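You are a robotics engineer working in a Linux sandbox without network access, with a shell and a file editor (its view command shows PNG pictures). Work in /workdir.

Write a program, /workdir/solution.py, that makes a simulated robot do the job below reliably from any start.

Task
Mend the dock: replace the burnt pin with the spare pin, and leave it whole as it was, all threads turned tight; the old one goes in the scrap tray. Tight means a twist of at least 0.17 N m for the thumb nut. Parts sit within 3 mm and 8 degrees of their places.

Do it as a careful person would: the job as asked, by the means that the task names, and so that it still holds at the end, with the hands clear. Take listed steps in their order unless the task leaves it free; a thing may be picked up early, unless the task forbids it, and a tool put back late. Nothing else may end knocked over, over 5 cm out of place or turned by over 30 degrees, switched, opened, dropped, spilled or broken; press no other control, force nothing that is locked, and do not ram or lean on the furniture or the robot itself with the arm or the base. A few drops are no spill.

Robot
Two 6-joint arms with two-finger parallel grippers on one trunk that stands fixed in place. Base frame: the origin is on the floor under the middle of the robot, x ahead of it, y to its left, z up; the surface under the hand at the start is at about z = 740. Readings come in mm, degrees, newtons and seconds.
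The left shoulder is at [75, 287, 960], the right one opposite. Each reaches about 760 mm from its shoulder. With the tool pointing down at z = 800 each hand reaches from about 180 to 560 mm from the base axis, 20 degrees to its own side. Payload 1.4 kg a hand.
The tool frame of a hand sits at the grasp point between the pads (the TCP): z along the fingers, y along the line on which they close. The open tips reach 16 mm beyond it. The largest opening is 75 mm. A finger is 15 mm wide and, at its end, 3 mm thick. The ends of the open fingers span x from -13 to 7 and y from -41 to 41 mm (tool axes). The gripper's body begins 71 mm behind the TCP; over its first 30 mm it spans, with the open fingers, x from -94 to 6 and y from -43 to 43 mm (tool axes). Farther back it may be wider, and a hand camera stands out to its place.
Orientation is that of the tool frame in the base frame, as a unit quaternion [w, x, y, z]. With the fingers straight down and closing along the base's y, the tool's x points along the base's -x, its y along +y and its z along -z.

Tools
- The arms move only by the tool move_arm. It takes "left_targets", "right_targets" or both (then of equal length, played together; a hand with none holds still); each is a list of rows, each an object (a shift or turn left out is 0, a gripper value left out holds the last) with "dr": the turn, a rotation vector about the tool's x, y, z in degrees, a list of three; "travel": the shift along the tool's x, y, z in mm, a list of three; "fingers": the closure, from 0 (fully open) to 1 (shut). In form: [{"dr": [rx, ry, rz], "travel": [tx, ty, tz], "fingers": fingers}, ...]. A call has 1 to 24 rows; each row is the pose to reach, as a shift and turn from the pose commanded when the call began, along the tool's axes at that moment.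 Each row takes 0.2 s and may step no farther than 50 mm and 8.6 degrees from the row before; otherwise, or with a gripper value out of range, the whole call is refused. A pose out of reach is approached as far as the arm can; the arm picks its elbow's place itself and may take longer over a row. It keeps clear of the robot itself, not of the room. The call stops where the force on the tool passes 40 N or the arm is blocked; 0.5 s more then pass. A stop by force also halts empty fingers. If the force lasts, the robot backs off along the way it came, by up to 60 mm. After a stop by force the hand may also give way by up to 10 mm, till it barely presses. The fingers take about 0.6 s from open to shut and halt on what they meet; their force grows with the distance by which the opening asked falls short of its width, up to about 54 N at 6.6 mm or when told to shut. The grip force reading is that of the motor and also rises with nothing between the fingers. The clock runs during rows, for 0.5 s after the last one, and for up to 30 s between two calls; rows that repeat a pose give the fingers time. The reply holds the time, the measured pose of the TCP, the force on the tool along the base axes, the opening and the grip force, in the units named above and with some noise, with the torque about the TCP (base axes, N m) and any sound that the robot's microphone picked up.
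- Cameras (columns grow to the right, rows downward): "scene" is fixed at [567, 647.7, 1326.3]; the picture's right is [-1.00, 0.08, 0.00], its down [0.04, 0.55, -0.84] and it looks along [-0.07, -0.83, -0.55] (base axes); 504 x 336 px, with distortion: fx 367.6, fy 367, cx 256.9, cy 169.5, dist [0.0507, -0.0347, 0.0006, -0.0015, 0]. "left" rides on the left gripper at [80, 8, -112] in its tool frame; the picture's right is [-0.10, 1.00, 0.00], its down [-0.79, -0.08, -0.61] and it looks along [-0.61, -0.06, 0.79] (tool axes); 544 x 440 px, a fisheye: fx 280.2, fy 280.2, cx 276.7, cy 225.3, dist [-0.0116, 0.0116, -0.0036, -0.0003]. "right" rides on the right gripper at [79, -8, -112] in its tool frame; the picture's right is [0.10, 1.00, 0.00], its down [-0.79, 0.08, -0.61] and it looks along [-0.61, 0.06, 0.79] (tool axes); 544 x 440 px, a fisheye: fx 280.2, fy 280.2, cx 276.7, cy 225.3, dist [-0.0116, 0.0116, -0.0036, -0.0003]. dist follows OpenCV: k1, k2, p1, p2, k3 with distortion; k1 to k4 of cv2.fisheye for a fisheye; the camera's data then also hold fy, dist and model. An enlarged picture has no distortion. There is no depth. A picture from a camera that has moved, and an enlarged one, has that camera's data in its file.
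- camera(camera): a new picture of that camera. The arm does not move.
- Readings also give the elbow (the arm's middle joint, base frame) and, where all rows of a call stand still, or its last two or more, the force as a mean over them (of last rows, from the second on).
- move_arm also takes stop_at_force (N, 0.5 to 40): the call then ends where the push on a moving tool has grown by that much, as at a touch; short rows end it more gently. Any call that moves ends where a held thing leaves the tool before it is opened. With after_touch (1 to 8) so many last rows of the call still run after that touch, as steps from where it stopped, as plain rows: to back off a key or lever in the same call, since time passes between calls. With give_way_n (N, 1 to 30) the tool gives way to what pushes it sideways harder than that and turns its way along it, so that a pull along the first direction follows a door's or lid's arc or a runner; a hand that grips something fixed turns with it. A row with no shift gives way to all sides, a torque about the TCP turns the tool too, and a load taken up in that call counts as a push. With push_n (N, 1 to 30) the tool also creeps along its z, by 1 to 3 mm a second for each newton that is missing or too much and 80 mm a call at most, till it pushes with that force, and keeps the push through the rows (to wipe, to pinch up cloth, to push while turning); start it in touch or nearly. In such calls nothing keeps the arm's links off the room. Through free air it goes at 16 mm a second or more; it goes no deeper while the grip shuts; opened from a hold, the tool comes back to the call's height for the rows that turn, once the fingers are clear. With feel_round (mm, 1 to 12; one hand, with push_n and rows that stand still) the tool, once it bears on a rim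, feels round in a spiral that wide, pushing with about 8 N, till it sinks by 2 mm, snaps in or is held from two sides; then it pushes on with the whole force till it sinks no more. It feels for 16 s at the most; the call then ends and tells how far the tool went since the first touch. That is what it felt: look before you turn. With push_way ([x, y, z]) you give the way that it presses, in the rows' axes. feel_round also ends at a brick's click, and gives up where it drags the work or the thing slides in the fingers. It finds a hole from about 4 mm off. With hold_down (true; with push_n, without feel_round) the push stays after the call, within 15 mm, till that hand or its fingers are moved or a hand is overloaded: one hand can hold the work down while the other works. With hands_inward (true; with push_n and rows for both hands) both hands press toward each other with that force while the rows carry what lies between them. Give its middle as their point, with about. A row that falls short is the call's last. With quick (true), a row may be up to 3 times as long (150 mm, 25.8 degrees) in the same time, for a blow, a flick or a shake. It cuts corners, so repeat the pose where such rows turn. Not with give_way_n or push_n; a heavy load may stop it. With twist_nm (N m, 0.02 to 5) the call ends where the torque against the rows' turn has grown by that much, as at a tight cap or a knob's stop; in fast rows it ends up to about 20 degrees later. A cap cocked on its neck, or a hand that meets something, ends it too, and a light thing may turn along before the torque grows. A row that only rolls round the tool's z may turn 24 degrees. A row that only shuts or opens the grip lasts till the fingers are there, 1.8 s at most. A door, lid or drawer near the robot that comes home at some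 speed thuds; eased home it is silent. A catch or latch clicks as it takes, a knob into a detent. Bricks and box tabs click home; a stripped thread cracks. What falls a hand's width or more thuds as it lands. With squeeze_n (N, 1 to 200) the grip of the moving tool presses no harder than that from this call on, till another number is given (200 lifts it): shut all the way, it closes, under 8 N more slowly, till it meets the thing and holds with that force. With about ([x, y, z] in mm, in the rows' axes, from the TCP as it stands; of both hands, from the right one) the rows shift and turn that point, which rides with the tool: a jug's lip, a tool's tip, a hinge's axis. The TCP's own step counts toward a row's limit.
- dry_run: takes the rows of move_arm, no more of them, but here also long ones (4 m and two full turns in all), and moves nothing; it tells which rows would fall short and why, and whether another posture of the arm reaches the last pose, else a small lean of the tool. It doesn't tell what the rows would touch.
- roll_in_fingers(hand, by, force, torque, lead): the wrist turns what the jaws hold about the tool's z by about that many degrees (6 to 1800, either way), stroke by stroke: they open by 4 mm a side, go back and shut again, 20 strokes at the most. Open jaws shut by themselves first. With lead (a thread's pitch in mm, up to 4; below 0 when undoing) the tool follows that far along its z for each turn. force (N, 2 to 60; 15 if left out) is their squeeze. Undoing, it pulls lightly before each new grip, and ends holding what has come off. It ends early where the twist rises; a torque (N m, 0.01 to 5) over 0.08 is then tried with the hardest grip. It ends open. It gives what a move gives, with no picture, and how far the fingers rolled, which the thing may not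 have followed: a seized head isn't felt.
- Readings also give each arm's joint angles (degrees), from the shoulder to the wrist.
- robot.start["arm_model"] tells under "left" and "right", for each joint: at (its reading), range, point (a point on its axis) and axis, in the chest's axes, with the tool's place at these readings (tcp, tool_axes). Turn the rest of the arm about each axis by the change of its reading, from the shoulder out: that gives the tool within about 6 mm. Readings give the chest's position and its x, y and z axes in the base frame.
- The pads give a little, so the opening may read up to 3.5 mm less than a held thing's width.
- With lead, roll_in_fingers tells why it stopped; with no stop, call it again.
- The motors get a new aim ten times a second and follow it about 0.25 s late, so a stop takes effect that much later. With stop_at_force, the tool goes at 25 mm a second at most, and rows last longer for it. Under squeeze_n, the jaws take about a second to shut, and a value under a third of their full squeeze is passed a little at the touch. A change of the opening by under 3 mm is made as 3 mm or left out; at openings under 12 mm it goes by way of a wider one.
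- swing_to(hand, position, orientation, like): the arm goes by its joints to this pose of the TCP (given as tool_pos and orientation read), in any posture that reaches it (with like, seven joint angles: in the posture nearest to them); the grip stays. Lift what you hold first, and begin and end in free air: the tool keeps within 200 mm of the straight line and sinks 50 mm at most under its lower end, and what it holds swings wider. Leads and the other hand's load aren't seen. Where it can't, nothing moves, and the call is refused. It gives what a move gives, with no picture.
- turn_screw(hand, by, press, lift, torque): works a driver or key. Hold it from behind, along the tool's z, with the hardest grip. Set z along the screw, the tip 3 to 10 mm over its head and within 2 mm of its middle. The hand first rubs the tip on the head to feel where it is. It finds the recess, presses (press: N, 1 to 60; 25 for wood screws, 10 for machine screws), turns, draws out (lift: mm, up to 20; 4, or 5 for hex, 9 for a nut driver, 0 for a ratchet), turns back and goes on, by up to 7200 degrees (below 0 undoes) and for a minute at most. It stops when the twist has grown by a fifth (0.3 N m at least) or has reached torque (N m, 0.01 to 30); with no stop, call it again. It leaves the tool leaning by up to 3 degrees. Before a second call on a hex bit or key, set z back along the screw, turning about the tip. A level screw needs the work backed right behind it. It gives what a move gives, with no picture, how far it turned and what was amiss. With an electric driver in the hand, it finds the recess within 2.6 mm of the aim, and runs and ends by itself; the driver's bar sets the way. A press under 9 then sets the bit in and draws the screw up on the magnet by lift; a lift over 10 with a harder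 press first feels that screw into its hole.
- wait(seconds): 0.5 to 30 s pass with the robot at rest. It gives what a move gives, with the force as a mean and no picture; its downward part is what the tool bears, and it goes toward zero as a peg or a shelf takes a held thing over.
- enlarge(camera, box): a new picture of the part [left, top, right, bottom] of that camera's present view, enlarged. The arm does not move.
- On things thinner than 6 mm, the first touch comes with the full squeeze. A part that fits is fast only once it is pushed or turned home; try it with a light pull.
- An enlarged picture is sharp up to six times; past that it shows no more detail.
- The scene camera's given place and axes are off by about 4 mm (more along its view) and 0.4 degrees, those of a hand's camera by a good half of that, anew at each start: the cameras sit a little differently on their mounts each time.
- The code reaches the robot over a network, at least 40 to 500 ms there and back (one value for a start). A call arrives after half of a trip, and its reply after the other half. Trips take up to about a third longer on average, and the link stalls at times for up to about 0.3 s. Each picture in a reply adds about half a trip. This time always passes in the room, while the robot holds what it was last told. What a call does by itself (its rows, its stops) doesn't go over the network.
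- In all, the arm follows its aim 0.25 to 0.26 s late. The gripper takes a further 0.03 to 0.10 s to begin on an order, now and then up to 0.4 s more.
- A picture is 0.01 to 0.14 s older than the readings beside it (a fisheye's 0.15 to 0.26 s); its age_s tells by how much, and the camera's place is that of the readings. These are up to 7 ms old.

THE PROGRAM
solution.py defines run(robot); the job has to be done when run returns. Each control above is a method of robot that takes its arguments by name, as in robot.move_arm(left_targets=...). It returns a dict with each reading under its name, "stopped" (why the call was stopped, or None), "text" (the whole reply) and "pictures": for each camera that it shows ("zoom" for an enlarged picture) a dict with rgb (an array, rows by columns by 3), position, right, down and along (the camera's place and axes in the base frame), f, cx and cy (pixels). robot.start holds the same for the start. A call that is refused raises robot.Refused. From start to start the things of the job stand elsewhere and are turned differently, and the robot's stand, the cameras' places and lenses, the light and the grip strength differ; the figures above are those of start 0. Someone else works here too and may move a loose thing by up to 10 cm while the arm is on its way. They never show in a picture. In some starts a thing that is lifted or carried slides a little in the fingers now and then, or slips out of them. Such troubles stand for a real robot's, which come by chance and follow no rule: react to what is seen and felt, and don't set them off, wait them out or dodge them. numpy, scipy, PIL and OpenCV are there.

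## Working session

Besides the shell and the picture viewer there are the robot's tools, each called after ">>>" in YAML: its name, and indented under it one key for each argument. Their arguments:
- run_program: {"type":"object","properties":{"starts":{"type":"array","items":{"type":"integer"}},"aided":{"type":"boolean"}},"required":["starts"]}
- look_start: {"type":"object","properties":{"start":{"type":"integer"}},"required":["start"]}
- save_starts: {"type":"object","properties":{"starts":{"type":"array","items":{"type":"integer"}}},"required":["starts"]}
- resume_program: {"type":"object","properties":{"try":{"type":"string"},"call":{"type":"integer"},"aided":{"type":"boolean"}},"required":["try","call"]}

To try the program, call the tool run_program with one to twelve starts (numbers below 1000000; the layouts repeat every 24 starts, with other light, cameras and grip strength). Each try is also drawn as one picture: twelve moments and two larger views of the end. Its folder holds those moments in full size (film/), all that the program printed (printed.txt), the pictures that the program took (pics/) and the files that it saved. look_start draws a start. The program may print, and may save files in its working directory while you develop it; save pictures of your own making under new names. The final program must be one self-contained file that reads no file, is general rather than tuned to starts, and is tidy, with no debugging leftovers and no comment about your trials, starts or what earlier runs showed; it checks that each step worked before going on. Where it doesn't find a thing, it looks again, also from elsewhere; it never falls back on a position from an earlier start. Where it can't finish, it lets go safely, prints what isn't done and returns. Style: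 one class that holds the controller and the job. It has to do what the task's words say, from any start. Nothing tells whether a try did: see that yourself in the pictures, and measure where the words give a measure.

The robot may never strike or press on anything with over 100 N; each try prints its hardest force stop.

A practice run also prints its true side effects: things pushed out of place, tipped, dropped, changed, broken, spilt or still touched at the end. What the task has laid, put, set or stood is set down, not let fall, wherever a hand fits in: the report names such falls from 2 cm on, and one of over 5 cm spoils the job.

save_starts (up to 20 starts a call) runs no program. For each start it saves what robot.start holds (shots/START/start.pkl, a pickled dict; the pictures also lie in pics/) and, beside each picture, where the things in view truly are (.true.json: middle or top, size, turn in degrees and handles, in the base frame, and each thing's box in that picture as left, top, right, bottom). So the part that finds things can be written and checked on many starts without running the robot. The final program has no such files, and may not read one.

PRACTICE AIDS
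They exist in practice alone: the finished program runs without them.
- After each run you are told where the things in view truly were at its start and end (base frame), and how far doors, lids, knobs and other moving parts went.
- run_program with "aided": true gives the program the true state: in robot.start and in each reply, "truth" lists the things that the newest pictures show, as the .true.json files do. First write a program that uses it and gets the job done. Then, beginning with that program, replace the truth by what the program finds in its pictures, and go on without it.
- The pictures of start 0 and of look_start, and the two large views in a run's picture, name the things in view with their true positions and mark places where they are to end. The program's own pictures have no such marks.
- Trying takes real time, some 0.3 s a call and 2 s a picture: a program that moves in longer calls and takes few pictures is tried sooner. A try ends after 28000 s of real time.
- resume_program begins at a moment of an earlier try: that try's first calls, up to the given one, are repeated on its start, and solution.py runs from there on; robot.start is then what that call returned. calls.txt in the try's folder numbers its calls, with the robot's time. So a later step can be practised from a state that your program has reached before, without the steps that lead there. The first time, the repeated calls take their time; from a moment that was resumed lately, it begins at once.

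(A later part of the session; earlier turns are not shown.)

View /tmp/a.png

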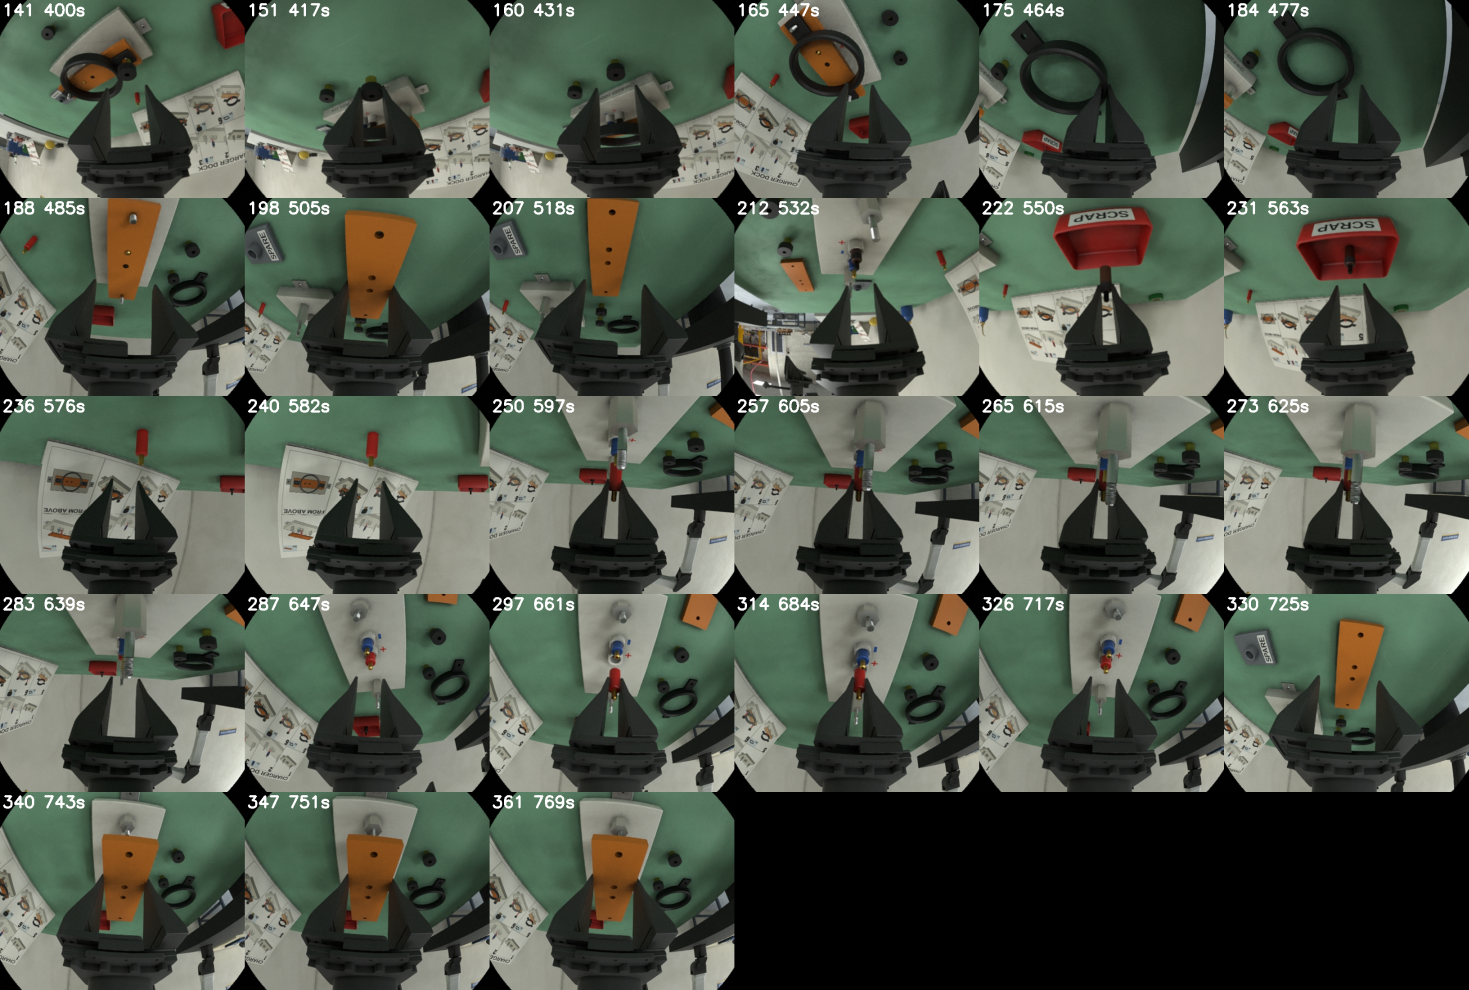

